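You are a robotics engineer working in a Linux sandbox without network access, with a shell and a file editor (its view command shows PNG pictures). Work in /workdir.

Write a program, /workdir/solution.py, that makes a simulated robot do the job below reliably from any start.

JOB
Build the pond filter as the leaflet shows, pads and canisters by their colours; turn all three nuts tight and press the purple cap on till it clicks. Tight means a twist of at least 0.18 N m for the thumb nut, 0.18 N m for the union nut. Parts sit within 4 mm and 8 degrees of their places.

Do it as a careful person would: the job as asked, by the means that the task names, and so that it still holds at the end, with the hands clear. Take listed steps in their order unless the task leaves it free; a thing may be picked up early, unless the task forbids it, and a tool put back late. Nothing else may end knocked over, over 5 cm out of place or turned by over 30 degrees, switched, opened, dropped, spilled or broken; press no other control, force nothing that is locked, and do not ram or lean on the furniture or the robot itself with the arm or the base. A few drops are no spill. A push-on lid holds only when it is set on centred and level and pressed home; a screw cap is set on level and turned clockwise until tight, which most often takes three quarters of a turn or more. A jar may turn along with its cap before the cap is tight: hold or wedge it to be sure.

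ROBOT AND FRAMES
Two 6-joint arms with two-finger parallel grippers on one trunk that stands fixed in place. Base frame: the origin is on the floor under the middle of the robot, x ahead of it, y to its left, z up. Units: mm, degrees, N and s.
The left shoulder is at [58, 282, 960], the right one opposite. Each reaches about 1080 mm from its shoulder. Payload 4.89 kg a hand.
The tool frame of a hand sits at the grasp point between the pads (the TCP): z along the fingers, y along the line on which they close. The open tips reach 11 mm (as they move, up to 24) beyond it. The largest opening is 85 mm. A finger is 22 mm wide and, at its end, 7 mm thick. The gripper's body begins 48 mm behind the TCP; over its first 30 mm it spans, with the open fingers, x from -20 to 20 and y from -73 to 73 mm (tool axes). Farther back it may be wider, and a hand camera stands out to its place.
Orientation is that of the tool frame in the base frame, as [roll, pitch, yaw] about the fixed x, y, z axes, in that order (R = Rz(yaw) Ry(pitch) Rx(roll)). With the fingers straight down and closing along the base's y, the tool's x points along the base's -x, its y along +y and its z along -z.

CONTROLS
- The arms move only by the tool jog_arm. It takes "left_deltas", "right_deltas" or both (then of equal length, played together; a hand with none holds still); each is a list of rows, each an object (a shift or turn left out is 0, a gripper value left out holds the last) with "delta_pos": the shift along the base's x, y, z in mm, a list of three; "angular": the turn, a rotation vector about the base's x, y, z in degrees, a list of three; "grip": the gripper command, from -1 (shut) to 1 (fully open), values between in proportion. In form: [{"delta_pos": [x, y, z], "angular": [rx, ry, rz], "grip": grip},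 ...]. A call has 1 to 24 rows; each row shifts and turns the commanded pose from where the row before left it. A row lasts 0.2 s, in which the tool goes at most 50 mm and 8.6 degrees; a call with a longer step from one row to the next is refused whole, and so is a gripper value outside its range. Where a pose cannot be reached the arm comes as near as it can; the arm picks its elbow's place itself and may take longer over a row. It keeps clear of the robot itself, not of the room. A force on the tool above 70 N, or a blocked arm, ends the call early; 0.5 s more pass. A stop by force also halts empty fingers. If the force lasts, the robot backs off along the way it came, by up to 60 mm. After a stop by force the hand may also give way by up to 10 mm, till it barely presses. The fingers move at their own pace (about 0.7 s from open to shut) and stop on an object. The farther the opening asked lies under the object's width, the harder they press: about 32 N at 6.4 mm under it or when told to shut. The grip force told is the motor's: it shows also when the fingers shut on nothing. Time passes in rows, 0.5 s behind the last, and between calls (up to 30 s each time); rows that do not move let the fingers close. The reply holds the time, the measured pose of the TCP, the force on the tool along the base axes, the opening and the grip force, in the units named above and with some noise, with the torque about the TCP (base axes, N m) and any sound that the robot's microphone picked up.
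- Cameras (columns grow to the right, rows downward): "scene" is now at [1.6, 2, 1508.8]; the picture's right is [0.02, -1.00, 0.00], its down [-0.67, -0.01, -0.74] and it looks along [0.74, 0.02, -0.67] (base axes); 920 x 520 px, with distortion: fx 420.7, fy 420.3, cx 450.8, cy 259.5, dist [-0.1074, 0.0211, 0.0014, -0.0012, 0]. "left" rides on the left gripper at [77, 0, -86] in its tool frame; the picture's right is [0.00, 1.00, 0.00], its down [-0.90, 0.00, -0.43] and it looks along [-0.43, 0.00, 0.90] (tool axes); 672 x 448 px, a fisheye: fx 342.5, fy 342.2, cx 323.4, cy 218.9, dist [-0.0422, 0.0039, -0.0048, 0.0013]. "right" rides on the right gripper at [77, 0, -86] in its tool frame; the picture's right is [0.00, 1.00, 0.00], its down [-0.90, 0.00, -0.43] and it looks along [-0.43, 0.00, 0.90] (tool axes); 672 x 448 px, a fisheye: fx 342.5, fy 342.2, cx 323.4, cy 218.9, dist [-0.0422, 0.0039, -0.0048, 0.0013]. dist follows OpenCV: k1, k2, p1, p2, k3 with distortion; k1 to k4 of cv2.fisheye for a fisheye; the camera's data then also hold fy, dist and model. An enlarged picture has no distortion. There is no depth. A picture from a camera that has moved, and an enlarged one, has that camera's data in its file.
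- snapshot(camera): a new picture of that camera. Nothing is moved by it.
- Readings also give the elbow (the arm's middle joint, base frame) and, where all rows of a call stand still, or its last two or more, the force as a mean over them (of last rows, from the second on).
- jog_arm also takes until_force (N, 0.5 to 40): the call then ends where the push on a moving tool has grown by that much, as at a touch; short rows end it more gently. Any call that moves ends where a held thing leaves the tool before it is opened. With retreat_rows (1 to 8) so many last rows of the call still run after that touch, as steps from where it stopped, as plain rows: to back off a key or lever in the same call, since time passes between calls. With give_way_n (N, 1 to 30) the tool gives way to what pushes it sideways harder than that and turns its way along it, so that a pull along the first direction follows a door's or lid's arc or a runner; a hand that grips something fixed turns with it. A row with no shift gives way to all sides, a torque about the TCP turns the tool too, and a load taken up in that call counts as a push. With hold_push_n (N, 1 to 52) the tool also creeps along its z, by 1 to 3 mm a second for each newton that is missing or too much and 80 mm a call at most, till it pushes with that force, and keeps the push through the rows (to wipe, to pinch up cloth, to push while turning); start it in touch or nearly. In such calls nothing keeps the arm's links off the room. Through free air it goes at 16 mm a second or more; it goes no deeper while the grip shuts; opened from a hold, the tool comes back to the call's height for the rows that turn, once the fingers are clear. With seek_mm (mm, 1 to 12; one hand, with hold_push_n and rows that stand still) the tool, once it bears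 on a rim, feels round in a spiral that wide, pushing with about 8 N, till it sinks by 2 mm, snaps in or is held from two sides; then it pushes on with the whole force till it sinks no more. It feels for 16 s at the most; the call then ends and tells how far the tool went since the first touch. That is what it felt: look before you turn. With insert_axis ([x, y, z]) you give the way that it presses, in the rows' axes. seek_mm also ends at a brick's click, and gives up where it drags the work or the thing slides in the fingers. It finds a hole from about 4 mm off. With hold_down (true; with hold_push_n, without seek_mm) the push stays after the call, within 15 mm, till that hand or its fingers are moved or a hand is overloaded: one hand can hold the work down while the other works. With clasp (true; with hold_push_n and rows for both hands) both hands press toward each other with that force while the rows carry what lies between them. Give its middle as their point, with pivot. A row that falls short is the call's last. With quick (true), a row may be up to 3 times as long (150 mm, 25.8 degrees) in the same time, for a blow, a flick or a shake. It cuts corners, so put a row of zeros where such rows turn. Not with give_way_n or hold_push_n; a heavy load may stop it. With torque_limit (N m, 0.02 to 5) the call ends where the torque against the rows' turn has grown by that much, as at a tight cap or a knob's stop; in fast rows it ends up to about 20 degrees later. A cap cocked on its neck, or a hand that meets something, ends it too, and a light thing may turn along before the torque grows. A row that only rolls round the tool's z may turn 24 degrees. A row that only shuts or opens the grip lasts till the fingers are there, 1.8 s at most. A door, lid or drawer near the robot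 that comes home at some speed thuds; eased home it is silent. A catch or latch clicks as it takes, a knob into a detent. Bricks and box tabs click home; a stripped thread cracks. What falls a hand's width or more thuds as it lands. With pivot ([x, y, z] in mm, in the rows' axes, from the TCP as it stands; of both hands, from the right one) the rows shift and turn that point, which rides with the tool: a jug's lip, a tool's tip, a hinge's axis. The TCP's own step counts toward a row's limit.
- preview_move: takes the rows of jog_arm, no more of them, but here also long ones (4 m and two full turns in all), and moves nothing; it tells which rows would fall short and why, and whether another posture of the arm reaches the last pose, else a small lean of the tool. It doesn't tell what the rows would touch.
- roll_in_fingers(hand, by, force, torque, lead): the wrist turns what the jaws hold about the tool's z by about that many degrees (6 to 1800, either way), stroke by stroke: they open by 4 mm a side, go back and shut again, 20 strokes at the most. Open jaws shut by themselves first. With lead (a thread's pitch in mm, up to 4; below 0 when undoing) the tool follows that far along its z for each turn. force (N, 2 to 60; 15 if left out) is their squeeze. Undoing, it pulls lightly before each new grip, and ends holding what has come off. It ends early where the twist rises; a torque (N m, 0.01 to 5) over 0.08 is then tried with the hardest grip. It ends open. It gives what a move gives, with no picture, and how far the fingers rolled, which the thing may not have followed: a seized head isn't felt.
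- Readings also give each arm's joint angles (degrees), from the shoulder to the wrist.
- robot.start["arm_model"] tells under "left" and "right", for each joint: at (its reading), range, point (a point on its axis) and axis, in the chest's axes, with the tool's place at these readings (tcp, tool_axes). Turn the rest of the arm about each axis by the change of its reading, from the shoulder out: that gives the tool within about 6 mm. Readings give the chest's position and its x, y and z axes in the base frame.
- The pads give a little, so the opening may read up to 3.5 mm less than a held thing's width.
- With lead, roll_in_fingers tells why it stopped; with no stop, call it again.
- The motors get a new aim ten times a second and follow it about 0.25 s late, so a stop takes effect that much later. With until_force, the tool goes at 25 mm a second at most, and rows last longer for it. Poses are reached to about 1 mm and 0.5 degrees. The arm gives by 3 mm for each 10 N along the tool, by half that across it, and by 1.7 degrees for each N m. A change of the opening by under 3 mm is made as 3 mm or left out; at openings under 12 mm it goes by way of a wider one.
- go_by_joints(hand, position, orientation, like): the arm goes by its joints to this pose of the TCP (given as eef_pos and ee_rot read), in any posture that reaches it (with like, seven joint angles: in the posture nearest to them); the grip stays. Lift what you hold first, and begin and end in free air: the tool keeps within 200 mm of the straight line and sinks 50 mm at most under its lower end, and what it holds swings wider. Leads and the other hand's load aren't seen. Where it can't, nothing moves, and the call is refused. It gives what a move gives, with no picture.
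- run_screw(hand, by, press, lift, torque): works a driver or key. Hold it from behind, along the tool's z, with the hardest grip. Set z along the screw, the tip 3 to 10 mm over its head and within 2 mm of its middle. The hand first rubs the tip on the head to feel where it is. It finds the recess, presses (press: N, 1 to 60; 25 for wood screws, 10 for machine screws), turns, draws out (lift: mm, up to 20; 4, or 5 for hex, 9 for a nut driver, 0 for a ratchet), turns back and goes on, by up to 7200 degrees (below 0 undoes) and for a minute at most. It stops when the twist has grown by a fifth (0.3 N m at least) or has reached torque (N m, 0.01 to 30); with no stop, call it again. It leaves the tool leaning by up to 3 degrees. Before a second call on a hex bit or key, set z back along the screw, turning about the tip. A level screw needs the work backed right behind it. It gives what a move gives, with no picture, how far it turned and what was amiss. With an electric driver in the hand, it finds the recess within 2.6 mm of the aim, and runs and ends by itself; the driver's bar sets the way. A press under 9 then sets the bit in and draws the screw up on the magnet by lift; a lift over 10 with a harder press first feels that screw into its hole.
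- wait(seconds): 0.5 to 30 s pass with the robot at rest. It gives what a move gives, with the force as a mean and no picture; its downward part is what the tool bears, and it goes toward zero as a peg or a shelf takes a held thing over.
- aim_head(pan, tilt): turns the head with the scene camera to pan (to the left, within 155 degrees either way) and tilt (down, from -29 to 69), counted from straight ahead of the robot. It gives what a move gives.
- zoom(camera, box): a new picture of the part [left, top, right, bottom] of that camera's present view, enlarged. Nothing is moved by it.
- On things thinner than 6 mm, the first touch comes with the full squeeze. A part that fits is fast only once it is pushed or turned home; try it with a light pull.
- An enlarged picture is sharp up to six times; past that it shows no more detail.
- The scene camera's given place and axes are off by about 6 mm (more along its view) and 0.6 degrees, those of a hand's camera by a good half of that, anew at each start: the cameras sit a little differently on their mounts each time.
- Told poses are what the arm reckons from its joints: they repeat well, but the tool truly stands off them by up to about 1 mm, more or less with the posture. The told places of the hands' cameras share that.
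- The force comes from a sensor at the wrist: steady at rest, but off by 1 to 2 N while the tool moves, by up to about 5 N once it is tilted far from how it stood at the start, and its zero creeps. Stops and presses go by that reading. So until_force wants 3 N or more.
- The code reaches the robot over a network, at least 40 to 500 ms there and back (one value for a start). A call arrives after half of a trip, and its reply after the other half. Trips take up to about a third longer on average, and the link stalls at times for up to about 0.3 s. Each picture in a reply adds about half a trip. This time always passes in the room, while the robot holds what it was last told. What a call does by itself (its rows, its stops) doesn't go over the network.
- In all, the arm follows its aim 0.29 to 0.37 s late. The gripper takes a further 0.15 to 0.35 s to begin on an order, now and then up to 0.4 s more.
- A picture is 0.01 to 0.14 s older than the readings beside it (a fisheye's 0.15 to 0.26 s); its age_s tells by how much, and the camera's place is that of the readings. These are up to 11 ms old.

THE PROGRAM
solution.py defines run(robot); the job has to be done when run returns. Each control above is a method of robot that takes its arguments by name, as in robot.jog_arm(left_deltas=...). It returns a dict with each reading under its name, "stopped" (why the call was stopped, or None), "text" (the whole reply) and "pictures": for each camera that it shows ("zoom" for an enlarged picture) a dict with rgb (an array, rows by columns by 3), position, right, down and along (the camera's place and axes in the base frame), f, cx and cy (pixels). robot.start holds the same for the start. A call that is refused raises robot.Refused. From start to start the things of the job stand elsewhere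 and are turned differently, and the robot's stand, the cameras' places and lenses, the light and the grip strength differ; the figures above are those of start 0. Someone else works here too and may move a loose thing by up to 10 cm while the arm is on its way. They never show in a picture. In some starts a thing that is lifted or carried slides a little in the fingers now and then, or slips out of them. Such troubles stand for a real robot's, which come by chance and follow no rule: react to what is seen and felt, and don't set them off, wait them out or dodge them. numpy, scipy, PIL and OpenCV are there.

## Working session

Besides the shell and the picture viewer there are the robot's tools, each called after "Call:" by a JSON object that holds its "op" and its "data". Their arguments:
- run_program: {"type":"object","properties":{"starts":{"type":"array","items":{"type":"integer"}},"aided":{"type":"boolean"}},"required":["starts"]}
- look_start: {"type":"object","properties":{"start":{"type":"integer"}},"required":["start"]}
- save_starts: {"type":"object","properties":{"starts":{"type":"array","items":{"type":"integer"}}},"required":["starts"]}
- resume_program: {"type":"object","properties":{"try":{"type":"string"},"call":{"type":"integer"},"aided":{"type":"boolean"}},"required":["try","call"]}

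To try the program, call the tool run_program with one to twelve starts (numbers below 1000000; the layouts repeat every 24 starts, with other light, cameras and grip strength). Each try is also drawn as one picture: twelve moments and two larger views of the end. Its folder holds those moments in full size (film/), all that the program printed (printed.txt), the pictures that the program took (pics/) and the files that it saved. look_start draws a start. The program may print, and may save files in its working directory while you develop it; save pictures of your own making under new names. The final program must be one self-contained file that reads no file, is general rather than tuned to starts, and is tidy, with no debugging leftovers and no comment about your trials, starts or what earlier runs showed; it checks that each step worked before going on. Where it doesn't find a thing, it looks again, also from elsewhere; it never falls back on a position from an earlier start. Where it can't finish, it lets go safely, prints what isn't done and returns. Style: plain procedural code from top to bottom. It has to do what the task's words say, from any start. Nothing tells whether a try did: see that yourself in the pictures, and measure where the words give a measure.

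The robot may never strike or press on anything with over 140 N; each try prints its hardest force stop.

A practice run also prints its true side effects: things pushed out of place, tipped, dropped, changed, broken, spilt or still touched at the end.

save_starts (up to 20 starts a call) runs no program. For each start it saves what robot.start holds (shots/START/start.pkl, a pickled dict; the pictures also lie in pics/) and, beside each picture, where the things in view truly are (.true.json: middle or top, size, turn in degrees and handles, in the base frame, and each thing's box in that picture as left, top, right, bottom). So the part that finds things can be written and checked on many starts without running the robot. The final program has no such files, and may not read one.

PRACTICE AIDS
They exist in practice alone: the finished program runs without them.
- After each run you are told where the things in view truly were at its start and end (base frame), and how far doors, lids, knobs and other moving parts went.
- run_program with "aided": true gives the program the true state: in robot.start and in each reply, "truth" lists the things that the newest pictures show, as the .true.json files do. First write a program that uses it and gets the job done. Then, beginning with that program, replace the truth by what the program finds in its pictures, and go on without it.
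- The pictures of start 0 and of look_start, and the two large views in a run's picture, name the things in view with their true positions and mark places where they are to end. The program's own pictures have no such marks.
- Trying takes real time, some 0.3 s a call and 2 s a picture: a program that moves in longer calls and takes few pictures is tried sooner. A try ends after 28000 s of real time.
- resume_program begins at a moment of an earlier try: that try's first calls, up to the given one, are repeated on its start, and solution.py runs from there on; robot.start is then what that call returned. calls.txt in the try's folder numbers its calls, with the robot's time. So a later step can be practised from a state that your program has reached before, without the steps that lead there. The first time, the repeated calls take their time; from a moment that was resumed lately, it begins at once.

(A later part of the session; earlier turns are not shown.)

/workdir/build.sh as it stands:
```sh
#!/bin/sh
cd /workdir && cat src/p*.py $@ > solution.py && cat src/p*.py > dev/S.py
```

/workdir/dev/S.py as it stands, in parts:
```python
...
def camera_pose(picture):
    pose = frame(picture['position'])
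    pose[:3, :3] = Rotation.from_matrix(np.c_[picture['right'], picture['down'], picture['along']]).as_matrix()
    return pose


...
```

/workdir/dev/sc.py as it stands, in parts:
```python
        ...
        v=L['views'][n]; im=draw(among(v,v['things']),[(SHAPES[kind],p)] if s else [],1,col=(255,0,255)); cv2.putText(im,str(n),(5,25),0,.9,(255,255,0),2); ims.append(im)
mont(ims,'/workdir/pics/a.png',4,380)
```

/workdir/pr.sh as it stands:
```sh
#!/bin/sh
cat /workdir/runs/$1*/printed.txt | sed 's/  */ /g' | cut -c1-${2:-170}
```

Call:
{"op": "run_program", "data": {"starts": [22,46,70,94], "aided": true}}

```text
start 22: the program ran to its end; ended at 176 s after 55 calls; force stops 0; side effects: none; picture: runs/042_start22/film.png
truly, at the start (base frame, mm): filter brush middle [712.0, 320.0, 781.0], turned -41.0 degrees; filter brush middle [770.0, 548.0, 781.0], turned 4.0 degrees; filter brush middle [782.0, 306.0, 781.0], turned -31.0 degrees; filter brush middle [644.0, 418.0, 781.0], turned 177.0 degrees; slotted plate middle [865.0, 470.0, 787.0], turned -90.0 degrees; slotted plate middle [866.0, 422.0, 787.0], turned -90.0 degrees; coarse foam pad middle [992.0, 328.0, 781.0], turned -179.0 degrees; medium foam pad middle [862.0, 246.0, 781.0], turned -101.0 degrees; fine foam pad middle [838.0, 369.0, 781.0], turned -92.0 degrees; zeolite canister middle [692.0, -192.0, 781.0], turned -147.0 degrees; carbon canister middle [843.0, -312.0, 781.0], turned -151.0 degrees; filter lid middle [700.0, 72.0, 769.0], turned -88.0 degrees; quartz sleeve middle [852.0, -183.0, 792.0], turned 111.0 degrees; ultraviolet lamp middle [1009.0, -293.0, 796.0], turned -86.0 degrees; hose tail middle [1013.0, -361.0, 794.0], turned -86.0 degrees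; thumb nut middle [840.0, -448.0, 753.0], turned -67.0 degrees
truly, at the end (base frame, mm): filter brush middle [712.0, 320.0, 781.0], turned -41.0 degrees; filter brush middle [770.0, 548.0, 781.0], turned 4.0 degrees; filter brush middle [782.0, 306.0, 781.0], turned -31.0 degrees; filter brush middle [644.0, 418.0, 781.0], turned 177.0 degrees; slotted plate middle [865.0, 470.0, 787.0], turned -90.0 degrees; slotted plate middle [866.0, 422.0, 787.0], turned -90.0 degrees; coarse foam pad middle [992.0, 328.0, 781.0], turned -179.0 degrees; medium foam pad middle [862.0, 246.0, 781.0], turned -101.0 degrees; fine foam pad middle [838.0, 369.0, 781.0], turned -92.0 degrees; zeolite canister middle [692.0, -192.0, 781.0], turned -147.0 degrees; carbon canister middle [843.0, -312.0, 781.0], turned -151.0 degrees; filter lid middle [700.0, 72.0, 769.0], turned -88.0 degrees; quartz sleeve middle [852.0, -183.0, 792.0], turned 111.0 degrees; ultraviolet lamp middle [1009.0, -293.0, 796.0], turned -86.0 degrees; hose tail middle [1013.0, -361.0, 794.0], turned -86.0 degrees; thumb nut middle [840.0, -448.0, 753.0], turned -67.0 degrees

start 46: the program ran to its end; ended at 184 s after 56 calls; force stops 0; side effects: none; picture: runs/042_start46/film.png
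truly, at the start (base frame, mm): filter brush middle [712.0, 320.0, 781.0], turned -41.0 degrees; filter brush middle [770.0, 548.0, 781.0], turned 4.0 degrees; filter brush middle [782.0, 306.0, 781.0], turned -31.0 degrees; filter brush middle [644.0, 418.0, 781.0], turned 177.0 degrees; slotted plate middle [865.0, 470.0, 787.0], turned -90.0 degrees; slotted plate middle [866.0, 422.0, 787.0], turned -90.0 degrees; coarse foam pad middle [992.0, 328.0, 781.0], turned -179.0 degrees; medium foam pad middle [862.0, 246.0, 781.0], turned -101.0 degrees; fine foam pad middle [838.0, 369.0, 781.0], turned -92.0 degrees; zeolite canister middle [692.0, -192.0, 781.0], turned -147.0 degrees; carbon canister middle [843.0, -312.0, 781.0], turned -151.0 degrees; filter lid middle [700.0, 72.0, 769.0], turned -88.0 degrees; quartz sleeve middle [852.0, -183.0, 792.0], turned 111.0 degrees; ultraviolet lamp middle [1009.0, -293.0, 796.0], turned -86.0 degrees; hose tail middle [1013.0, -361.0, 794.0], turned -86.0 degrees; thumb nut middle [840.0, -448.0, 753.0], turned -67.0 degrees
truly, at the end (base frame, mm): filter brush middle [712.0, 320.0, 781.0], turned -41.0 degrees; filter brush middle [770.0, 548.0, 781.0], turned 4.0 degrees; filter brush middle [782.0, 306.0, 781.0], turned -31.0 degrees; filter brush middle [644.0, 418.0, 781.0], turned 177.0 degrees; slotted plate middle [865.0, 470.0, 787.0], turned -90.0 degrees; slotted plate middle [866.0, 422.0, 787.0], turned -90.0 degrees; coarse foam pad middle [992.0, 328.0, 781.0], turned -179.0 degrees; medium foam pad middle [862.0, 246.0, 781.0], turned -101.0 degrees; fine foam pad middle [838.0, 369.0, 781.0], turned -92.0 degrees; zeolite canister middle [692.0, -192.0, 781.0], turned -147.0 degrees; carbon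 canister middle [843.0, -312.0, 781.0], turned -151.0 degrees; filter lid middle [700.0, 72.0, 769.0], turned -88.0 degrees; quartz sleeve middle [852.0, -183.0, 792.0], turned 111.0 degrees; ultraviolet lamp middle [1009.0, -293.0, 796.0], turned -86.0 degrees; hose tail middle [1013.0, -361.0, 794.0], turned -86.0 degrees; thumb nut middle [840.0, -448.0, 753.0], turned -67.0 degrees

start 70: the program ran to its end; ended at 199 s after 55 calls; force stops 0; side effects: none; picture: runs/042_start70/film.png
truly, at the start (base frame, mm): filter brush middle [712.0, 320.0, 781.0], turned -41.0 degrees; filter brush middle [770.0, 548.0, 781.0], turned 4.0 degrees; filter brush middle [782.0, 306.0, 781.0], turned -31.0 degrees; filter brush middle [644.0, 418.0, 781.0], turned 177.0 degrees; slotted plate middle [865.0, 470.0, 787.0], turned -90.0 degrees; slotted plate middle [866.0, 422.0, 787.0], turned -90.0 degrees; coarse foam pad middle [992.0, 328.0, 781.0], turned -179.0 degrees; medium foam pad middle [862.0, 246.0, 781.0], turned -101.0 degrees; fine foam pad middle [838.0, 369.0, 781.0], turned -92.0 degrees; zeolite canister middle [692.0, -192.0, 781.0], turned -147.0 degrees; carbon canister middle [843.0, -312.0, 781.0], turned -151.0 degrees; filter lid middle [700.0, 72.0, 769.0], turned -88.0 degrees; quartz sleeve middle [852.0, -183.0, 792.0], turned 111.0 degrees; ultraviolet lamp middle [1009.0, -293.0, 796.0], turned -86.0 degrees; hose tail middle [1013.0, -361.0, 794.0], turned -86.0 degrees; thumb nut middle [840.0, -448.0, 753.0], turned -67.0 degrees
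truly, at the end (base frame, mm): filter brush middle [712.0, 320.0, 781.0], turned -41.0 degrees; filter brush middle [770.0, 548.0, 781.0], turned 4.0 degrees; filter brush middle [782.0, 306.0, 781.0], turned -31.0 degrees; filter brush middle [644.0, 418.0, 781.0], turned 177.0 degrees; slotted plate middle [865.0, 470.0, 787.0], turned -90.0 degrees; slotted plate middle [866.0, 422.0, 787.0], turned -90.0 degrees; coarse foam pad middle [992.0, 328.0, 781.0], turned -179.0 degrees; medium foam pad middle [862.0, 246.0, 781.0], turned -101.0 degrees; fine foam pad middle [838.0, 369.0, 781.0], turned -92.0 degrees; zeolite canister middle [692.0, -192.0, 781.0], turned -147.0 degrees; carbon canister middle [843.0, -312.0, 781.0], turned -151.0 degrees; filter lid middle [700.0, 72.0, 769.0], turned -88.0 degrees; quartz sleeve middle [852.0, -183.0, 792.0], turned 111.0 degrees; ultraviolet lamp middle [1009.0, -293.0, 796.0], turned -86.0 degrees; hose tail middle [1013.0, -361.0, 794.0], turned -86.0 degrees; thumb nut middle [840.0, -448.0, 753.0], turned -67.0 degrees

start 94: the program ran to its end; ended at 184 s after 55 calls; force stops 0; side effects: none; picture: runs/042_start94/film.png
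truly, at the start (base frame, mm): filter brush middle [712.0, 320.0, 781.0], turned -41.0 degrees; filter brush middle [770.0, 548.0, 781.0], turned 4.0 degrees; filter brush middle [782.0, 306.0, 781.0], turned -31.0 degrees; filter brush middle [644.0, 418.0, 781.0], turned 177.0 degrees; slotted plate middle [865.0, 470.0, 787.0], turned -90.0 degrees; slotted plate middle [866.0, 422.0, 787.0], turned -90.0 degrees; coarse foam pad middle [992.0, 328.0, 781.0], turned -179.0 degrees; medium foam pad middle [862.0, 246.0, 781.0], turned -101.0 degrees; fine foam pad middle [838.0, 369.0, 781.0], turned -92.0 degrees; zeolite canister middle [692.0, -192.0, 781.0], turned -147.0 degrees; carbon canister middle [843.0, -312.0, 781.0], turned -151.0 degrees; filter lid middle [700.0, 72.0, 769.0], turned -88.0 degrees; quartz sleeve middle [852.0, -183.0, 792.0], turned 111.0 degrees; ultraviolet lamp middle [1009.0, -293.0, 796.0], turned -86.0 degrees; hose tail middle [1013.0, -361.0, 794.0], turned -86.0 degrees; thumb nut middle [840.0, -448.0, 753.0], turned -67.0 degrees
truly, at the end (base frame, mm): filter brush middle [712.0, 320.0, 781.0], turned -41.0 degrees; filter brush middle [770.0, 548.0, 781.0], turned 4.0 degrees; filter brush middle [782.0, 306.0, 781.0], turned -31.0 degrees; filter brush middle [644.0, 418.0, 781.0], turned 177.0 degrees; slotted plate middle [865.0, 470.0, 787.0], turned -90.0 degrees; slotted plate middle [866.0, 422.0, 787.0], turned -90.0 degrees; coarse foam pad middle [992.0, 328.0, 781.0], turned -179.0 degrees; medium foam pad middle [862.0, 246.0, 781.0], turned -101.0 degrees; fine foam pad middle [838.0, 369.0, 781.0], turned -92.0 degrees; zeolite canister middle [692.0, -192.0, 781.0], turned -147.0 degrees; carbon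 canister middle [843.0, -312.0, 781.0], turned -151.0 degrees; filter lid middle [700.0, 72.0, 769.0], turned -88.0 degrees; quartz sleeve middle [852.0, -183.0, 792.0], turned 111.0 degrees; ultraviolet lamp middle [1009.0, -293.0, 796.0], turned -86.0 degrees; hose tail middle [1013.0, -361.0, 794.0], turned -86.0 degrees; thumb nut middle [840.0, -448.0, 753.0], turned -67.0 degrees
```

```bash
cd /workdir && ./build.sh && for s in 22 46 70 94; do echo "## $s"; ./pr.sh 042_start$s 150 | grep -v '^ *$' | sed -n '/== bearings/,$p'; done
```

```text
## 22
== bearings True call 30
 ASIDE ('cap', ('left', 4, -35), [650.0, -110.0, 740.0])
 m 16 cap [-0.3 -0.3 -0.1 0. -0. 0. ] 0.33 
 m 16 cap [ 1.5 -0.6 -0.3 -0. 0. 0. ] 0.89 
 take True cap ('left', 4, -35) 39.2 38.4 call 38
 m side 18 box [ 0.2 -0.5 1.4 -0. 0.1 0. ] 0.91 
 m 17 cap [ 0.2 -0. -0.3 0.1 0. -0.1] 0.83 
 m 17 cap [ 0.2 -0. -0.3 0.1 0. -0.1] 0.83 
 lower True [-0.1 0.1 -0.3] [0.3, 1.0, 6.1] False 39.2 call 44
cap [-240. -159.6 -0.3] -30
 m 19 box [ 0. 0.2 0. 0. 0. -0. ] 0.84 
 m 19 box [ 0. 0.2 0. 0. 0. -0. ] 0.84 
 FILTER 1 [ 0. 0. 0. 0. 0. -0.] TRUE[-189.8 22.2 0.1] y-88 t0
## 46
== bearings True call 31
 ASIDE ('cap', ('left', 4, -35), [645.0, -100.0, 740.0])
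 m 16 cap [-0.4 -0.2 -0.1 0. -0. 0. ] 0.38 
 m 16 cap [ 1.5 -0.3 -0.2 -0. 0. 0. ] 0.87 
 take True cap ('left', 4, -35) 39.2 30.3 call 39
 m side 18 box [ 0. -0.1 1.3 -0.1 0.1 0.1] 0.91 
 m 17 cap [ 0.4 -0.1 -0.5 0.2 -0.4 -0.2] 0.88 
 m 17 cap [ 0.4 -0.1 -0.6 0.2 -0.5 -0.2] 0.88 
 lower True [-0.4 0.2 -0.2] [0.2, 2.6, 2.1] True 39.2 call 45
cap [-245. -149.2 -0.2] -45
 m 19 box [ 0.2 -0. 0. 0. 0. -0. ] 0.83 
 m 19 box [ 0.2 -0. 0. 0. 0. -0. ] 0.83 
 FILTER 1 [-0. 0. 0. -0. -0. 0.] TRUE[-189.6 22.7 0.4] y-88 t0
## 70
== bearings True call 30
 ASIDE ('cap', ('left', 4, -35), [650.0, -110.0, 741.0])
 m 16 cap [ 0.5 0.2 -0.1 -0. -0. 0. ] 0.42 
 m 16 cap [ 1. 0.2 -0.3 -0. 0. 0. ] 0.91 
 take True cap ('left', 4, -35) 39.3 35.1 call 38
 m side 18 box [-0.1 -0.3 1.8 -0. -0. 0. ] 0.87 
 m 17 cap [ 0.4 -0.1 -0.4 0.1 0. -0.1] 0.90 
 m 17 cap [ 0.4 -0.1 -0.5 0.1 0. -0.1] 0.90 
 lower True [-0.3 -0.3 -0.4] [0.6, 0.1, 3.3] False 39.3 call 44
cap [-240.6 -159.9 -0.4] -30
 m 19 box [-0. -0.1 0. -0. 0. 0.1] 0.88 
 m 19 box [-0. -0.1 0. -0. 0. 0.1] 0.88 
 FILTER 1 [ 0. 0. 0. -0. 0. -0.] TRUE[-190.4 22.4 -0.6] y-88 t0
## 94
== bearings True call 30
 ASIDE ('cap', ('left', 4, -35), [650.0, -115.0, 739.0])
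 m 16 cap [-0.7 0.5 -0. 0. -0. 0. ] 0.31 
 m 16 cap [ 1.5 -0. -0.3 0. 0. 0. ] 0.91 
 take True cap ('left', 4, -35) 39.4 39.3 call 38
 m side 18 box [-0. -0.1 2.1 0. 0.1 0. ] 0.90 
 m 17 cap [ 2.3 -0.2 2. -0.1 -0.3 0. ] 0.86 
 m 17 cap [ 2.4 -0.1 2.1 -0.1 -0.3 0.1] 0.86 
 lower True [ 0.2 -0.8 0.1] [-0.4, 0.2, 2.5] False 38.6 call 44
cap [-239.6 -165.4 0.1] -30
 m 19 box [0.2 0.1 0. 0. 0. 0. ] 0.87 
 m 19 box [0.2 0.1 0. 0. 0. 0. ] 0.87 
 FILTER 1 [ 0. 0. -0. -0. 0. 0.] TRUE[-190. 22.7 0.7] y-88 t0
```

```bash
cd /workdir && ./build.sh && md5sum solution.py && awk 'length>120' solution.py | wc -l && grep -c "truth\|pickle" solution.py
```

```text
ef8a094fb8e6ba11f69ececdcf504482  solution.py
0
0
```

Call:
{"op": "run_program", "data": {"starts": [110,111,112,113,114,115,116,117,118,119], "aided": false}}

```text
start 110: the program ran to its end; ended at 1309 s after 532 calls; force stops 0; side effects: none; picture: runs/043_start110/film.png
truly, at the start (base frame, mm): filter brush middle [662.0, 403.0, 781.0], turned 18.0 degrees; filter brush middle [867.0, 590.0, 781.0], turned -80.0 degrees; filter brush middle [1051.0, 338.0, 781.0], turned -22.0 degrees; filter brush middle [729.0, 317.0, 781.0], turned -164.0 degrees; slotted plate middle [950.0, 528.0, 787.0], turned -85.0 degrees; slotted plate middle [953.0, 480.0, 787.0], turned -85.0 degrees; coarse foam pad middle [869.0, 371.0, 781.0], turned -80.0 degrees; medium foam pad middle [922.0, 295.0, 781.0], turned -101.0 degrees; fine foam pad middle [803.0, 535.0, 781.0], turned 2.0 degrees; zeolite canister middle [720.0, -140.0, 781.0], turned -56.0 degrees; carbon canister middle [645.0, -168.0, 781.0], turned 56.0 degrees; filter lid middle [744.0, 93.0, 769.0], turned -90.0 degrees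; quartz sleeve middle [965.0, -147.0, 792.0], turned -56.0 degrees; ultraviolet lamp middle [880.0, -212.0, 796.0], turned -99.0 degrees; hose tail middle [869.0, -279.0, 794.0], turned -99.0 degrees; thumb nut middle [740.0, -254.0, 753.0], turned -112.0 degrees
truly, at the end (base frame, mm): filter brush middle [860.0, 165.0, 787.0], turned -71.0 degrees; filter brush middle [920.0, 201.0, 787.0], turned -54.0 degrees; filter brush middle [861.0, 201.0, 787.0], turned -96.0 degrees; filter brush middle [920.0, 165.0, 787.0], turned 106.0 degrees; slotted plate middle [890.0, 41.0, 787.0], turned -90.0 degrees; slotted plate middle [891.0, 141.0, 787.0], turned -90.0 degrees; coarse foam pad middle [890.0, 120.0, 787.0], turned -90.0 degrees; medium foam pad middle [891.0, 91.0, 787.0], turned -90.0 degrees; fine foam pad middle [890.0, 62.0, 787.0], turned -90.0 degrees; zeolite canister middle [852.0, 8.0, 787.0], turned -41.0 degrees; carbon canister middle [928.0, 9.0, 787.0], turned 72.0 degrees; filter lid middle [890.0, 100.0, 835.0], turned -90.0 degrees; quartz sleeve middle [891.0, 8.0, 809.0], turned -60.0 degrees; ultraviolet lamp middle [891.0, 8.0, 826.0], turned -90.0 degrees; hose tail middle [890.0, 183.0, 865.0], turned -90.0 degrees; thumb nut middle [890.0, 241.0, 834.0], turned -143.0 degrees
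The pond filter is built.

start 111: the program ran to its end; ended at 1359 s after 571 calls; force stops 0; side effects: none; picture: runs/043_start111/film.png
truly, at the start (base frame, mm): filter brush middle [658.0, 273.0, 781.0], turned 39.0 degrees; filter brush middle [918.0, 541.0, 781.0], turned -171.0 degrees; filter brush middle [671.0, 393.0, 781.0], turned -135.0 degrees; filter brush middle [953.0, 207.0, 781.0], turned -96.0 degrees; slotted plate middle [867.0, 360.0, 787.0], turned -96.0 degrees; slotted plate middle [862.0, 312.0, 787.0], turned -96.0 degrees; coarse foam pad middle [758.0, 247.0, 781.0], turned -91.0 degrees; medium foam pad middle [843.0, 191.0, 781.0], turned -96.0 degrees; fine foam pad middle [739.0, 341.0, 781.0], turned 168.0 degrees; zeolite canister middle [674.0, -226.0, 781.0], turned -101.0 degrees; carbon canister middle [766.0, -296.0, 781.0], turned -167.0 degrees; filter lid middle [696.0, 51.0, 769.0], turned -89.0 degrees; quartz sleeve middle [822.0, -225.0, 792.0], turned 29.0 degrees; ultraviolet lamp middle [872.0, -294.0, 796.0], turned -83.0 degrees; hose tail middle [880.0, -361.0, 794.0], turned -83.0 degrees; thumb nut middle [681.0, -325.0, 753.0], turned -108.0 degrees
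truly, at the end (base frame, mm): filter brush middle [860.0, 65.0, 787.0], turned -36.0 degrees; filter brush middle [920.0, 101.0, 787.0], turned 99.0 degrees; filter brush middle [860.0, 100.0, 787.0], turned 120.0 degrees; filter brush middle [920.0, 65.0, 787.0], turned -81.0 degrees; slotted plate middle [890.0, -59.0, 787.0], turned 90.0 degrees; slotted plate middle [890.0, 41.0, 787.0], turned -90.0 degrees; coarse foam pad middle [891.0, 21.0, 787.0], turned -90.0 degrees; medium foam pad middle [890.0, -9.0, 787.0], turned -90.0 degrees; fine foam pad middle [890.0, -38.0, 787.0], turned 90.0 degrees; zeolite canister middle [853.0, -92.0, 787.0], turned -86.0 degrees; carbon canister middle [928.0, -92.0, 787.0], turned -150.0 degrees; filter lid middle [890.0, 0.0, 835.0], turned -90.0 degrees; quartz sleeve middle [891.0, -92.0, 809.0], turned 30.0 degrees; ultraviolet lamp middle [890.0, -92.0, 826.0], turned -59.0 degrees; hose tail middle [889.0, 83.0, 865.0], turned -89.0 degrees; thumb nut middle [890.0, -141.0, 834.0], turned -163.0 degrees
The pond filter is built.

start 112: the program ran to its end; ended at 1239 s after 499 calls; force stops 0; side effects: none; picture: runs/043_start112/film.png
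truly, at the start (base frame, mm): filter brush middle [726.0, 597.0, 781.0], turned 44.0 degrees; filter brush middle [679.0, 513.0, 781.0], turned 22.0 degrees; filter brush middle [658.0, 620.0, 781.0], turned -54.0 degrees; filter brush middle [805.0, 452.0, 781.0], turned 176.0 degrees; slotted plate middle [953.0, 509.0, 787.0], turned -106.0 degrees; slotted plate middle [940.0, 462.0, 787.0], turned -106.0 degrees; coarse foam pad middle [853.0, 369.0, 781.0], turned -114.0 degrees; medium foam pad middle [839.0, 289.0, 781.0], turned -86.0 degrees; fine foam pad middle [649.0, 345.0, 781.0], turned 167.0 degrees; zeolite canister middle [667.0, -124.0, 781.0], turned 165.0 degrees; carbon canister middle [740.0, -257.0, 781.0], turned 86.0 degrees; filter lid middle [723.0, 93.0, 769.0], turned -94.0 degrees; quartz sleeve middle [994.0, -281.0, 792.0], turned 168.0 degrees; ultraviolet lamp middle [895.0, -215.0, 796.0], turned -90.0 degrees; hose tail middle [895.0, -283.0, 794.0], turned -90.0 degrees; thumb nut middle [1004.0, -364.0, 753.0], turned 128.0 degrees
truly, at the end (base frame, mm): filter brush middle [860.0, 165.0, 787.0], turned -61.0 degrees; filter brush middle [861.0, 201.0, 787.0], turned -83.0 degrees; filter brush middle [920.0, 200.0, 787.0], turned -24.0 degrees; filter brush middle [921.0, 165.0, 787.0], turned 72.0 degrees; slotted plate middle [891.0, 41.0, 787.0], turned -90.0 degrees; slotted plate middle [890.0, 142.0, 787.0], turned -90.0 degrees; coarse foam pad middle [890.0, 120.0, 787.0], turned -90.0 degrees; medium foam pad middle [891.0, 91.0, 787.0], turned -90.0 degrees; fine foam pad middle [891.0, 63.0, 787.0], turned 90.0 degrees; zeolite canister middle [852.0, 8.0, 787.0], turned -180.0 degrees; carbon canister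 middle [927.0, 8.0, 787.0], turned 100.0 degrees; filter lid middle [890.0, 100.0, 835.0], turned -90.0 degrees; quartz sleeve middle [890.0, 8.0, 809.0], turned -165.0 degrees; ultraviolet lamp middle [890.0, 9.0, 826.0], turned -61.0 degrees; hose tail middle [891.0, 183.0, 865.0], turned -75.0 degrees; thumb nut middle [891.0, 241.0, 834.0], turned 139.0 degrees
The pond filter is built.

start 113: the program ran to its end; ended at 1130 s after 496 calls; force stops 0; side effects: none; picture: runs/043_start113/film.png
truly, at the start (base frame, mm): filter brush middle [799.0, 366.0, 781.0], turned 68.0 degrees; filter brush middle [996.0, 620.0, 781.0], turned -27.0 degrees; filter brush middle [702.0, 355.0, 781.0], turned 32.0 degrees; filter brush middle [719.0, 589.0, 781.0], turned 97.0 degrees; slotted plate middle [860.0, 532.0, 787.0], turned -95.0 degrees; slotted plate middle [856.0, 484.0, 787.0], turned -95.0 degrees; coarse foam pad middle [1042.0, 347.0, 781.0], turned 174.0 degrees; medium foam pad middle [906.0, 329.0, 781.0], turned 113.0 degrees; fine foam pad middle [913.0, 430.0, 781.0], turned -88.0 degrees; zeolite canister middle [774.0, -109.0, 781.0], turned 45.0 degrees; carbon canister middle [678.0, -233.0, 781.0], turned 33.0 degrees; filter lid middle [708.0, 135.0, 769.0], turned -92.0 degrees; quartz sleeve middle [775.0, -277.0, 792.0], turned -18.0 degrees; ultraviolet lamp middle [992.0, -249.0, 796.0], turned -100.0 degrees; hose tail middle [980.0, -316.0, 794.0], turned -100.0 degrees; thumb nut middle [664.0, -418.0, 753.0], turned 143.0 degrees
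truly, at the end (base frame, mm): filter brush middle [920.0, 200.0, 787.0], turned 129.0 degrees; filter brush middle [859.0, 200.0, 787.0], turned 18.0 degrees; filter brush middle [860.0, 165.0, 787.0], turned -43.0 degrees; filter brush middle [920.0, 165.0, 787.0], turned -22.0 degrees; slotted plate middle [891.0, 41.0, 787.0], turned -90.0 degrees; slotted plate middle [890.0, 141.0, 787.0], turned -90.0 degrees; coarse foam pad middle [890.0, 121.0, 787.0], turned -90.0 degrees; medium foam pad middle [890.0, 91.0, 787.0], turned 90.0 degrees; fine foam pad middle [890.0, 63.0, 787.0], turned -90.0 degrees; zeolite canister middle [853.0, 8.0, 787.0], turned 60.0 degrees; carbon canister middle [928.0, 8.0, 787.0], turned 63.0 degrees; filter lid middle [890.0, 100.0, 835.0], turned -90.0 degrees; quartz sleeve middle [891.0, 8.0, 809.0], turned 29.0 degrees; ultraviolet lamp middle [890.0, 7.0, 826.0], turned -60.0 degrees; hose tail middle [890.0, 182.0, 865.0], turned -74.0 degrees; thumb nut middle [890.0, 241.0, 834.0], turned -147.0 degrees
The pond filter is built.

start 114: the program ran to its end; ended at 1194 s after 499 calls; force stops 0; side effects: none; picture: runs/043_start114/film.png
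truly, at the start (base frame, mm): filter brush middle [636.0, 465.0, 781.0], turned -27.0 degrees; filter brush middle [709.0, 444.0, 781.0], turned -171.0 degrees; filter brush middle [790.0, 614.0, 781.0], turned -170.0 degrees; filter brush middle [675.0, 604.0, 781.0], turned 78.0 degrees; slotted plate middle [980.0, 565.0, 787.0], turned -94.0 degrees; slotted plate middle [977.0, 518.0, 787.0], turned -94.0 degrees; coarse foam pad middle [981.0, 394.0, 781.0], turned 109.0 degrees; medium foam pad middle [811.0, 391.0, 781.0], turned -90.0 degrees; fine foam pad middle [901.0, 457.0, 781.0], turned -91.0 degrees; zeolite canister middle [703.0, -40.0, 781.0], turned 64.0 degrees; carbon canister middle [774.0, -37.0, 781.0], turned -149.0 degrees; filter lid middle [705.0, 169.0, 769.0], turned -90.0 degrees; quartz sleeve middle [772.0, -217.0, 792.0], turned 27.0 degrees; ultraviolet lamp middle [895.0, -165.0, 796.0], turned -90.0 degrees; hose tail middle [895.0, -233.0, 794.0], turned -90.0 degrees; thumb nut middle [948.0, -335.0, 753.0], turned 15.0 degrees
truly, at the end (base frame, mm): filter brush middle [860.0, 215.0, 787.0], turned -118.0 degrees; filter brush middle [920.0, 215.0, 787.0], turned 83.0 degrees; filter brush middle [920.0, 250.0, 787.0], turned -43.0 degrees; slotted plate middle [890.0, 91.0, 787.0], turned -90.0 degrees; slotted plate middle [891.0, 191.0, 787.0], turned -90.0 degrees; coarse foam pad middle [890.0, 170.0, 787.0], turned 90.0 degrees; medium foam pad middle [890.0, 140.0, 787.0], turned -90.0 degrees; fine foam pad middle [890.0, 112.0, 787.0], turned -90.0 degrees; zeolite canister middle [852.0, 58.0, 787.0], turned 79.0 degrees; carbon canister middle [927.0, 57.0, 787.0], turned -150.0 degrees; filter lid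 middle [890.0, 149.0, 835.0], turned -91.0 degrees; quartz sleeve middle [889.0, 57.0, 809.0], turned 74.0 degrees; ultraviolet lamp middle [889.0, 58.0, 826.0], turned -60.0 degrees; hose tail middle [890.0, 232.0, 865.0], turned -63.0 degrees; thumb nut middle [889.0, 8.0, 834.0], turned -112.0 degrees; thumb nut middle [890.0, 290.0, 834.0], turned -177.0 degrees
The pond filter is built.

start 115: the program ran to its end; ended at 1439 s after 532 calls; force stops 0; side effects: none; picture: runs/043_start115/film.png
truly, at the start (base frame, mm): filter brush middle [703.0, 337.0, 781.0], turned -71.0 degrees; filter brush middle [743.0, 487.0, 781.0], turned -137.0 degrees; filter brush middle [655.0, 509.0, 781.0], turned -109.0 degrees; filter brush middle [629.0, 343.0, 781.0], turned -33.0 degrees; slotted plate middle [974.0, 447.0, 787.0], turned -112.0 degrees; slotted plate middle [956.0, 403.0, 787.0], turned -112.0 degrees; coarse foam pad middle [845.0, 275.0, 781.0], turned -93.0 degrees; medium foam pad middle [888.0, 211.0, 781.0], turned 98.0 degrees; fine foam pad middle [1049.0, 263.0, 781.0], turned 99.0 degrees; zeolite canister middle [714.0, -253.0, 781.0], turned -71.0 degrees; carbon canister middle [650.0, -417.0, 781.0], turned 138.0 degrees; filter lid middle [727.0, 73.0, 769.0], turned -88.0 degrees; quartz sleeve middle [665.0, -138.0, 792.0], turned 170.0 degrees; ultraviolet lamp middle [919.0, -298.0, 796.0], turned -96.0 degrees; hose tail middle [912.0, -366.0, 794.0], turned -96.0 degrees; thumb nut middle [973.0, -440.0, 753.0], turned -163.0 degrees
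truly, at the end (base frame, mm): filter brush middle [921.0, 102.0, 787.0], turned -145.0 degrees; filter brush middle [920.0, 65.0, 787.0], turned -137.0 degrees; filter brush middle [861.0, 101.0, 787.0], turned 145.0 degrees; filter brush middle [860.0, 65.0, 787.0], turned -108.0 degrees; slotted plate middle [890.0, -59.0, 787.0], turned -90.0 degrees; slotted plate middle [890.0, 42.0, 787.0], turned -90.0 degrees; coarse foam pad middle [892.0, 21.0, 787.0], turned -90.0 degrees; medium foam pad middle [890.0, -9.0, 787.0], turned 90.0 degrees; fine foam pad middle [891.0, -37.0, 787.0], turned 90.0 degrees; zeolite canister middle [853.0, -92.0, 787.0], turned -56.0 degrees; carbon canister middle [929.0, -92.0, 787.0], turned 167.0 degrees; filter lid middle [890.0, 1.0, 835.0], turned -90.0 degrees; quartz sleeve middle [891.0, -91.0, 809.0], turned 156.0 degrees; ultraviolet lamp middle [891.0, -91.0, 826.0], turned -75.0 degrees; hose tail middle [889.0, 84.0, 865.0], turned -88.0 degrees; thumb nut middle [890.0, 141.0, 834.0], turned -172.0 degrees
The pond filter is built.

start 116: the program ran to its end; ended at 1291 s after 513 calls; force stops 0; side effects: none; picture: runs/043_start116/film.png
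truly, at the start (base frame, mm): filter brush middle [721.0, 314.0, 781.0], turned -154.0 degrees; filter brush middle [942.0, 365.0, 781.0], turned -124.0 degrees; filter brush middle [748.0, 384.0, 781.0], turned 85.0 degrees; filter brush middle [1019.0, 531.0, 781.0], turned -131.0 degrees; slotted plate middle [881.0, 525.0, 787.0], turned -88.0 degrees; slotted plate middle [883.0, 477.0, 787.0], turned -88.0 degrees; coarse foam pad middle [844.0, 353.0, 781.0], turned -80.0 degrees; medium foam pad middle [845.0, 302.0, 781.0], turned -90.0 degrees; fine foam pad middle [907.0, 423.0, 781.0], turned 97.0 degrees; zeolite canister middle [812.0, -130.0, 781.0], turned 166.0 degrees; carbon canister middle [683.0, -187.0, 781.0], turned 85.0 degrees; filter lid middle [738.0, 116.0, 769.0], turned -90.0 degrees; quartz sleeve middle [741.0, -278.0, 792.0], turned -9.0 degrees; ultraviolet lamp middle [887.0, -209.0, 796.0], turned -90.0 degrees; hose tail middle [887.0, -277.0, 794.0], turned -90.0 degrees; thumb nut middle [1058.0, -264.0, 753.0], turned -28.0 degrees
truly, at the end (base frame, mm): filter brush middle [920.0, 199.0, 787.0], turned -95.0 degrees; filter brush middle [920.0, 164.0, 787.0], turned 145.0 degrees; filter brush middle [860.0, 165.0, 787.0], turned -5.0 degrees; filter brush middle [859.0, 200.0, 787.0], turned -72.0 degrees; slotted plate middle [889.0, 140.0, 787.0], turned -90.0 degrees; coarse foam pad middle [890.0, 120.0, 787.0], turned -90.0 degrees; medium foam pad middle [890.0, 91.0, 787.0], turned -90.0 degrees; fine foam pad middle [890.0, 62.0, 787.0], turned 90.0 degrees; zeolite canister middle [851.0, 8.0, 787.0], turned 169.0 degrees; carbon canister middle [927.0, 6.0, 787.0], turned 99.0 degrees; filter lid middle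 [889.0, 99.0, 835.0], turned -90.0 degrees; quartz sleeve middle [889.0, 7.0, 809.0], turned 34.0 degrees; ultraviolet lamp middle [890.0, 8.0, 826.0], turned -45.0 degrees; hose tail middle [890.0, 182.0, 865.0], turned -74.0 degrees; thumb nut middle [890.0, 240.0, 834.0], turned 52.0 degrees; thumb nut middle [889.0, -42.0, 834.0], turned 121.0 degrees
The pond filter is built.

start 117: the program ran to its end; ended at 1218 s after 497 calls; force stops 0; side effects: none; picture: runs/043_start117/film.png
truly, at the start (base frame, mm): filter brush middle [625.0, 393.0, 781.0], turned 76.0 degrees; filter brush middle [717.0, 531.0, 781.0], turned -152.0 degrees; filter brush middle [1072.0, 555.0, 781.0], turned -116.0 degrees; filter brush middle [732.0, 692.0, 781.0], turned 8.0 degrees; slotted plate middle [839.0, 638.0, 787.0], turned -92.0 degrees; slotted plate middle [838.0, 590.0, 787.0], turned -92.0 degrees; coarse foam pad middle [850.0, 457.0, 781.0], turned -85.0 degrees; medium foam pad middle [703.0, 432.0, 781.0], turned 168.0 degrees; fine foam pad middle [814.0, 524.0, 781.0], turned -105.0 degrees; zeolite canister middle [711.0, -15.0, 781.0], turned -88.0 degrees; carbon canister middle [660.0, -75.0, 781.0], turned -95.0 degrees; filter lid middle [696.0, 199.0, 769.0], turned -91.0 degrees; quartz sleeve middle [999.0, 38.0, 792.0], turned -17.0 degrees; ultraviolet lamp middle [870.0, -95.0, 796.0], turned -88.0 degrees; hose tail middle [873.0, -163.0, 794.0], turned -88.0 degrees; thumb nut middle [688.0, -151.0, 753.0], turned 172.0 degrees
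truly, at the end (base frame, mm): filter brush middle [920.0, 300.0, 787.0], turned 150.0 degrees; filter brush middle [860.0, 265.0, 787.0], turned 118.0 degrees; filter brush middle [861.0, 301.0, 787.0], turned 169.0 degrees; filter brush middle [920.0, 264.0, 787.0], turned 68.0 degrees; slotted plate middle [890.0, 141.0, 787.0], turned -91.0 degrees; slotted plate middle [890.0, 241.0, 787.0], turned -90.0 degrees; coarse foam pad middle [891.0, 219.0, 787.0], turned -90.0 degrees; medium foam pad middle [890.0, 191.0, 787.0], turned 90.0 degrees; fine foam pad middle [890.0, 162.0, 787.0], turned -90.0 degrees; zeolite canister middle [852.0, 107.0, 787.0], turned -74.0 degrees; carbon canister middle [928.0, 107.0, 787.0], turned -80.0 degrees; filter lid middle [890.0, 199.0, 835.0], turned -90.0 degrees; ultraviolet lamp middle [890.0, 108.0, 826.0], turned -60.0 degrees; hose tail middle [890.0, 282.0, 865.0], turned -60.0 degrees; thumb nut middle [891.0, 341.0, 834.0], turned -110.0 degrees; thumb nut middle [889.0, 59.0, 834.0], turned -150.0 degrees
The pond filter is built.

start 118: the program ran to its end; ended at 1189 s after 509 calls; force stops 0; side effects: none; picture: runs/043_start118/film.png
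truly, at the start (base frame, mm): filter brush middle [712.0, 320.0, 781.0], turned -41.0 degrees; filter brush middle [770.0, 548.0, 781.0], turned 4.0 degrees; filter brush middle [782.0, 306.0, 781.0], turned -31.0 degrees; filter brush middle [644.0, 418.0, 781.0], turned 177.0 degrees; slotted plate middle [865.0, 470.0, 787.0], turned -90.0 degrees; slotted plate middle [866.0, 422.0, 787.0], turned -90.0 degrees; coarse foam pad middle [992.0, 328.0, 781.0], turned -179.0 degrees; medium foam pad middle [862.0, 246.0, 781.0], turned -101.0 degrees; fine foam pad middle [838.0, 369.0, 781.0], turned -92.0 degrees; zeolite canister middle [692.0, -192.0, 781.0], turned -147.0 degrees; carbon canister middle [843.0, -312.0, 781.0], turned -151.0 degrees; filter lid middle [700.0, 72.0, 769.0], turned -88.0 degrees; quartz sleeve middle [852.0, -183.0, 792.0], turned 111.0 degrees; ultraviolet lamp middle [1009.0, -293.0, 796.0], turned -86.0 degrees; hose tail middle [1013.0, -361.0, 794.0], turned -86.0 degrees; thumb nut middle [840.0, -448.0, 753.0], turned -67.0 degrees
truly, at the end (base frame, mm): filter brush middle [920.0, 115.0, 787.0], turned -29.0 degrees; filter brush middle [861.0, 151.0, 787.0], turned -101.0 degrees; filter brush middle [860.0, 116.0, 787.0], turned -109.0 degrees; filter brush middle [920.0, 151.0, 787.0], turned 72.0 degrees; slotted plate middle [890.0, -9.0, 787.0], turned -90.0 degrees; slotted plate middle [891.0, 91.0, 787.0], turned -90.0 degrees; coarse foam pad middle [891.0, 70.0, 787.0], turned -90.0 degrees; medium foam pad middle [890.0, 42.0, 787.0], turned -90.0 degrees; fine foam pad middle [890.0, 12.0, 787.0], turned -90.0 degrees; zeolite canister middle [852.0, -41.0, 787.0], turned -146.0 degrees; carbon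 canister middle [928.0, -41.0, 787.0], turned -120.0 degrees; filter lid middle [890.0, 50.0, 835.0], turned -90.0 degrees; quartz sleeve middle [891.0, -41.0, 809.0], turned 141.0 degrees; ultraviolet lamp middle [891.0, -41.0, 826.0], turned -45.0 degrees; hose tail middle [890.0, 134.0, 865.0], turned -74.0 degrees; thumb nut middle [890.0, 191.0, 834.0], turned -171.0 degrees
The pond filter is built.

start 119: the program ran to its end; ended at 1381 s after 551 calls; force stops 0; side effects: none; picture: runs/043_start119/film.png
truly, at the start (base frame, mm): filter brush middle [728.0, 387.0, 781.0], turned -58.0 degrees; filter brush middle [705.0, 302.0, 781.0], turned 48.0 degrees; filter brush middle [785.0, 636.0, 781.0], turned 93.0 degrees; filter brush middle [992.0, 566.0, 781.0], turned -144.0 degrees; slotted plate middle [882.0, 540.0, 787.0], turned -90.0 degrees; slotted plate middle [882.0, 492.0, 787.0], turned -90.0 degrees; coarse foam pad middle [885.0, 398.0, 781.0], turned -165.0 degrees; medium foam pad middle [875.0, 291.0, 781.0], turned 87.0 degrees; fine foam pad middle [1025.0, 415.0, 781.0], turned 2.0 degrees; zeolite canister middle [844.0, -98.0, 781.0], turned -80.0 degrees; carbon canister middle [841.0, -191.0, 781.0], turned -118.0 degrees; filter lid middle [741.0, 99.0, 769.0], turned -92.0 degrees; quartz sleeve middle [762.0, -293.0, 792.0], turned 47.0 degrees; ultraviolet lamp middle [950.0, -228.0, 796.0], turned -71.0 degrees; hose tail middle [972.0, -292.0, 794.0], turned -71.0 degrees; thumb nut middle [817.0, -310.0, 753.0], turned 95.0 degrees
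truly, at the end (base frame, mm): filter brush middle [860.0, 201.0, 787.0], turned -163.0 degrees; filter brush middle [860.0, 165.0, 787.0], turned -28.0 degrees; filter brush middle [920.0, 201.0, 787.0], turned 124.0 degrees; slotted plate middle [890.0, 141.0, 787.0], turned -90.0 degrees; coarse foam pad middle [891.0, 120.0, 787.0], turned -89.0 degrees; medium foam pad middle [890.0, 91.0, 787.0], turned 90.0 degrees; fine foam pad middle [891.0, 62.0, 787.0], turned 90.0 degrees; zeolite canister middle [852.0, 7.0, 787.0], turned -79.0 degrees; carbon canister middle [927.0, 8.0, 787.0], turned -87.0 degrees; filter lid middle [890.0, 99.0, 835.0], turned -90.0 degrees; quartz sleeve middle [891.0, 7.0, 809.0], turned 91.0 degrees; ultraviolet lamp middle [891.0, 8.0, 826.0], turned -30.0 degrees; hose tail middle [890.0, 182.0, 865.0], turned -80.0 degrees; thumb nut middle [890.0, 241.0, 834.0], turned -151.0 degrees; thumb nut middle [890.0, -41.0, 834.0], turned 123.0 degrees; lamp cap middle [891.0, 7.0, 861.0], turned 38.0 degrees
The pond filter is built.
```

```bash
cd /workdir; cat runs/043_start110/pics/004_zoom.json; echo; cat > dev/n5.py <<'E'
import cv2,glob,json,sys,numpy as np
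def tile(f,tag,w=260):
    im=cv2.imread(f); s=min(w/im.shape[1],w/im.shape[0]); im=cv2.resize(im,None,fx=s,fy=s,interpolation=cv2.INTER_AREA)
    c=np.zeros((w,w,3),np.uint8); c[:im.shape[0],:im.shape[1]]=im; cv2.putText(c,tag,(5,18),0,.55,(0,255,255),2); return c
def grid(ims,n,name):
    while len(ims)%n: ims.append(ims[0]*0)
    cv2.imwrite(name,np.vstack([np.hstack(ims[i:i+n]) for i in range(0,len(ims),n)]))
A=[];B=[]
for d in sorted(glob.glob(f'/workdir/runs/{sys.argv[1]}_start*')):
    s=d.split('start')[-1]; F=sorted(glob.glob(d+'/pics/*_zoom.png'))
    head=[json.load(open(f[:-3]+'json'))['position'][2]>1450 for f in F]
    E=[i for i in range(16,len(F)) if head[i] and not head[i-1]]
    print(s,len(F),[F[i][-12:-9] for i in E])
    end=cv2.imread(sorted(glob.glob(d+'/film/*'))[-1]); h,w=end.shape[:2]; cv2.imwrite('/tmp/e.png',end[int(.1*h):int(.75*h),int(.25*w):int(.65*w)])
    A+=[tile('/tmp/e.png',s),tile(F[-3],'side'),tile(F[-1],'last')]
    for i in E: B+=[tile(F[j],s+' '+F[j][-12:-9],200) for j in (i-2,i-1,i,min(i+3,len(F)-1))]
grid(A,6,'/workdir/pics/a.png'); grid(B,8,'/workdir/pics/b.png')
E
python dev/n5.py 043
```

```text
{"position": [-6.2, 24.4, 1501.6], "right": [0.2924, -0.9563, 0.0], "down": [-0.7019, -0.2146, -0.6791], "along": [0.6494, 0.1986, -0.734], "f": 574.0, "cx": 284.1, "cy": 312.6, "age_s": 0.03}
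110 128 ['068', '287']
111 139 ['073', '087', '118']
112 110 []
113 110 []
114 110 []
115 125 ['120', '144']
116 114 []
117 115 []
118 113 []
119 126 ['389']
```

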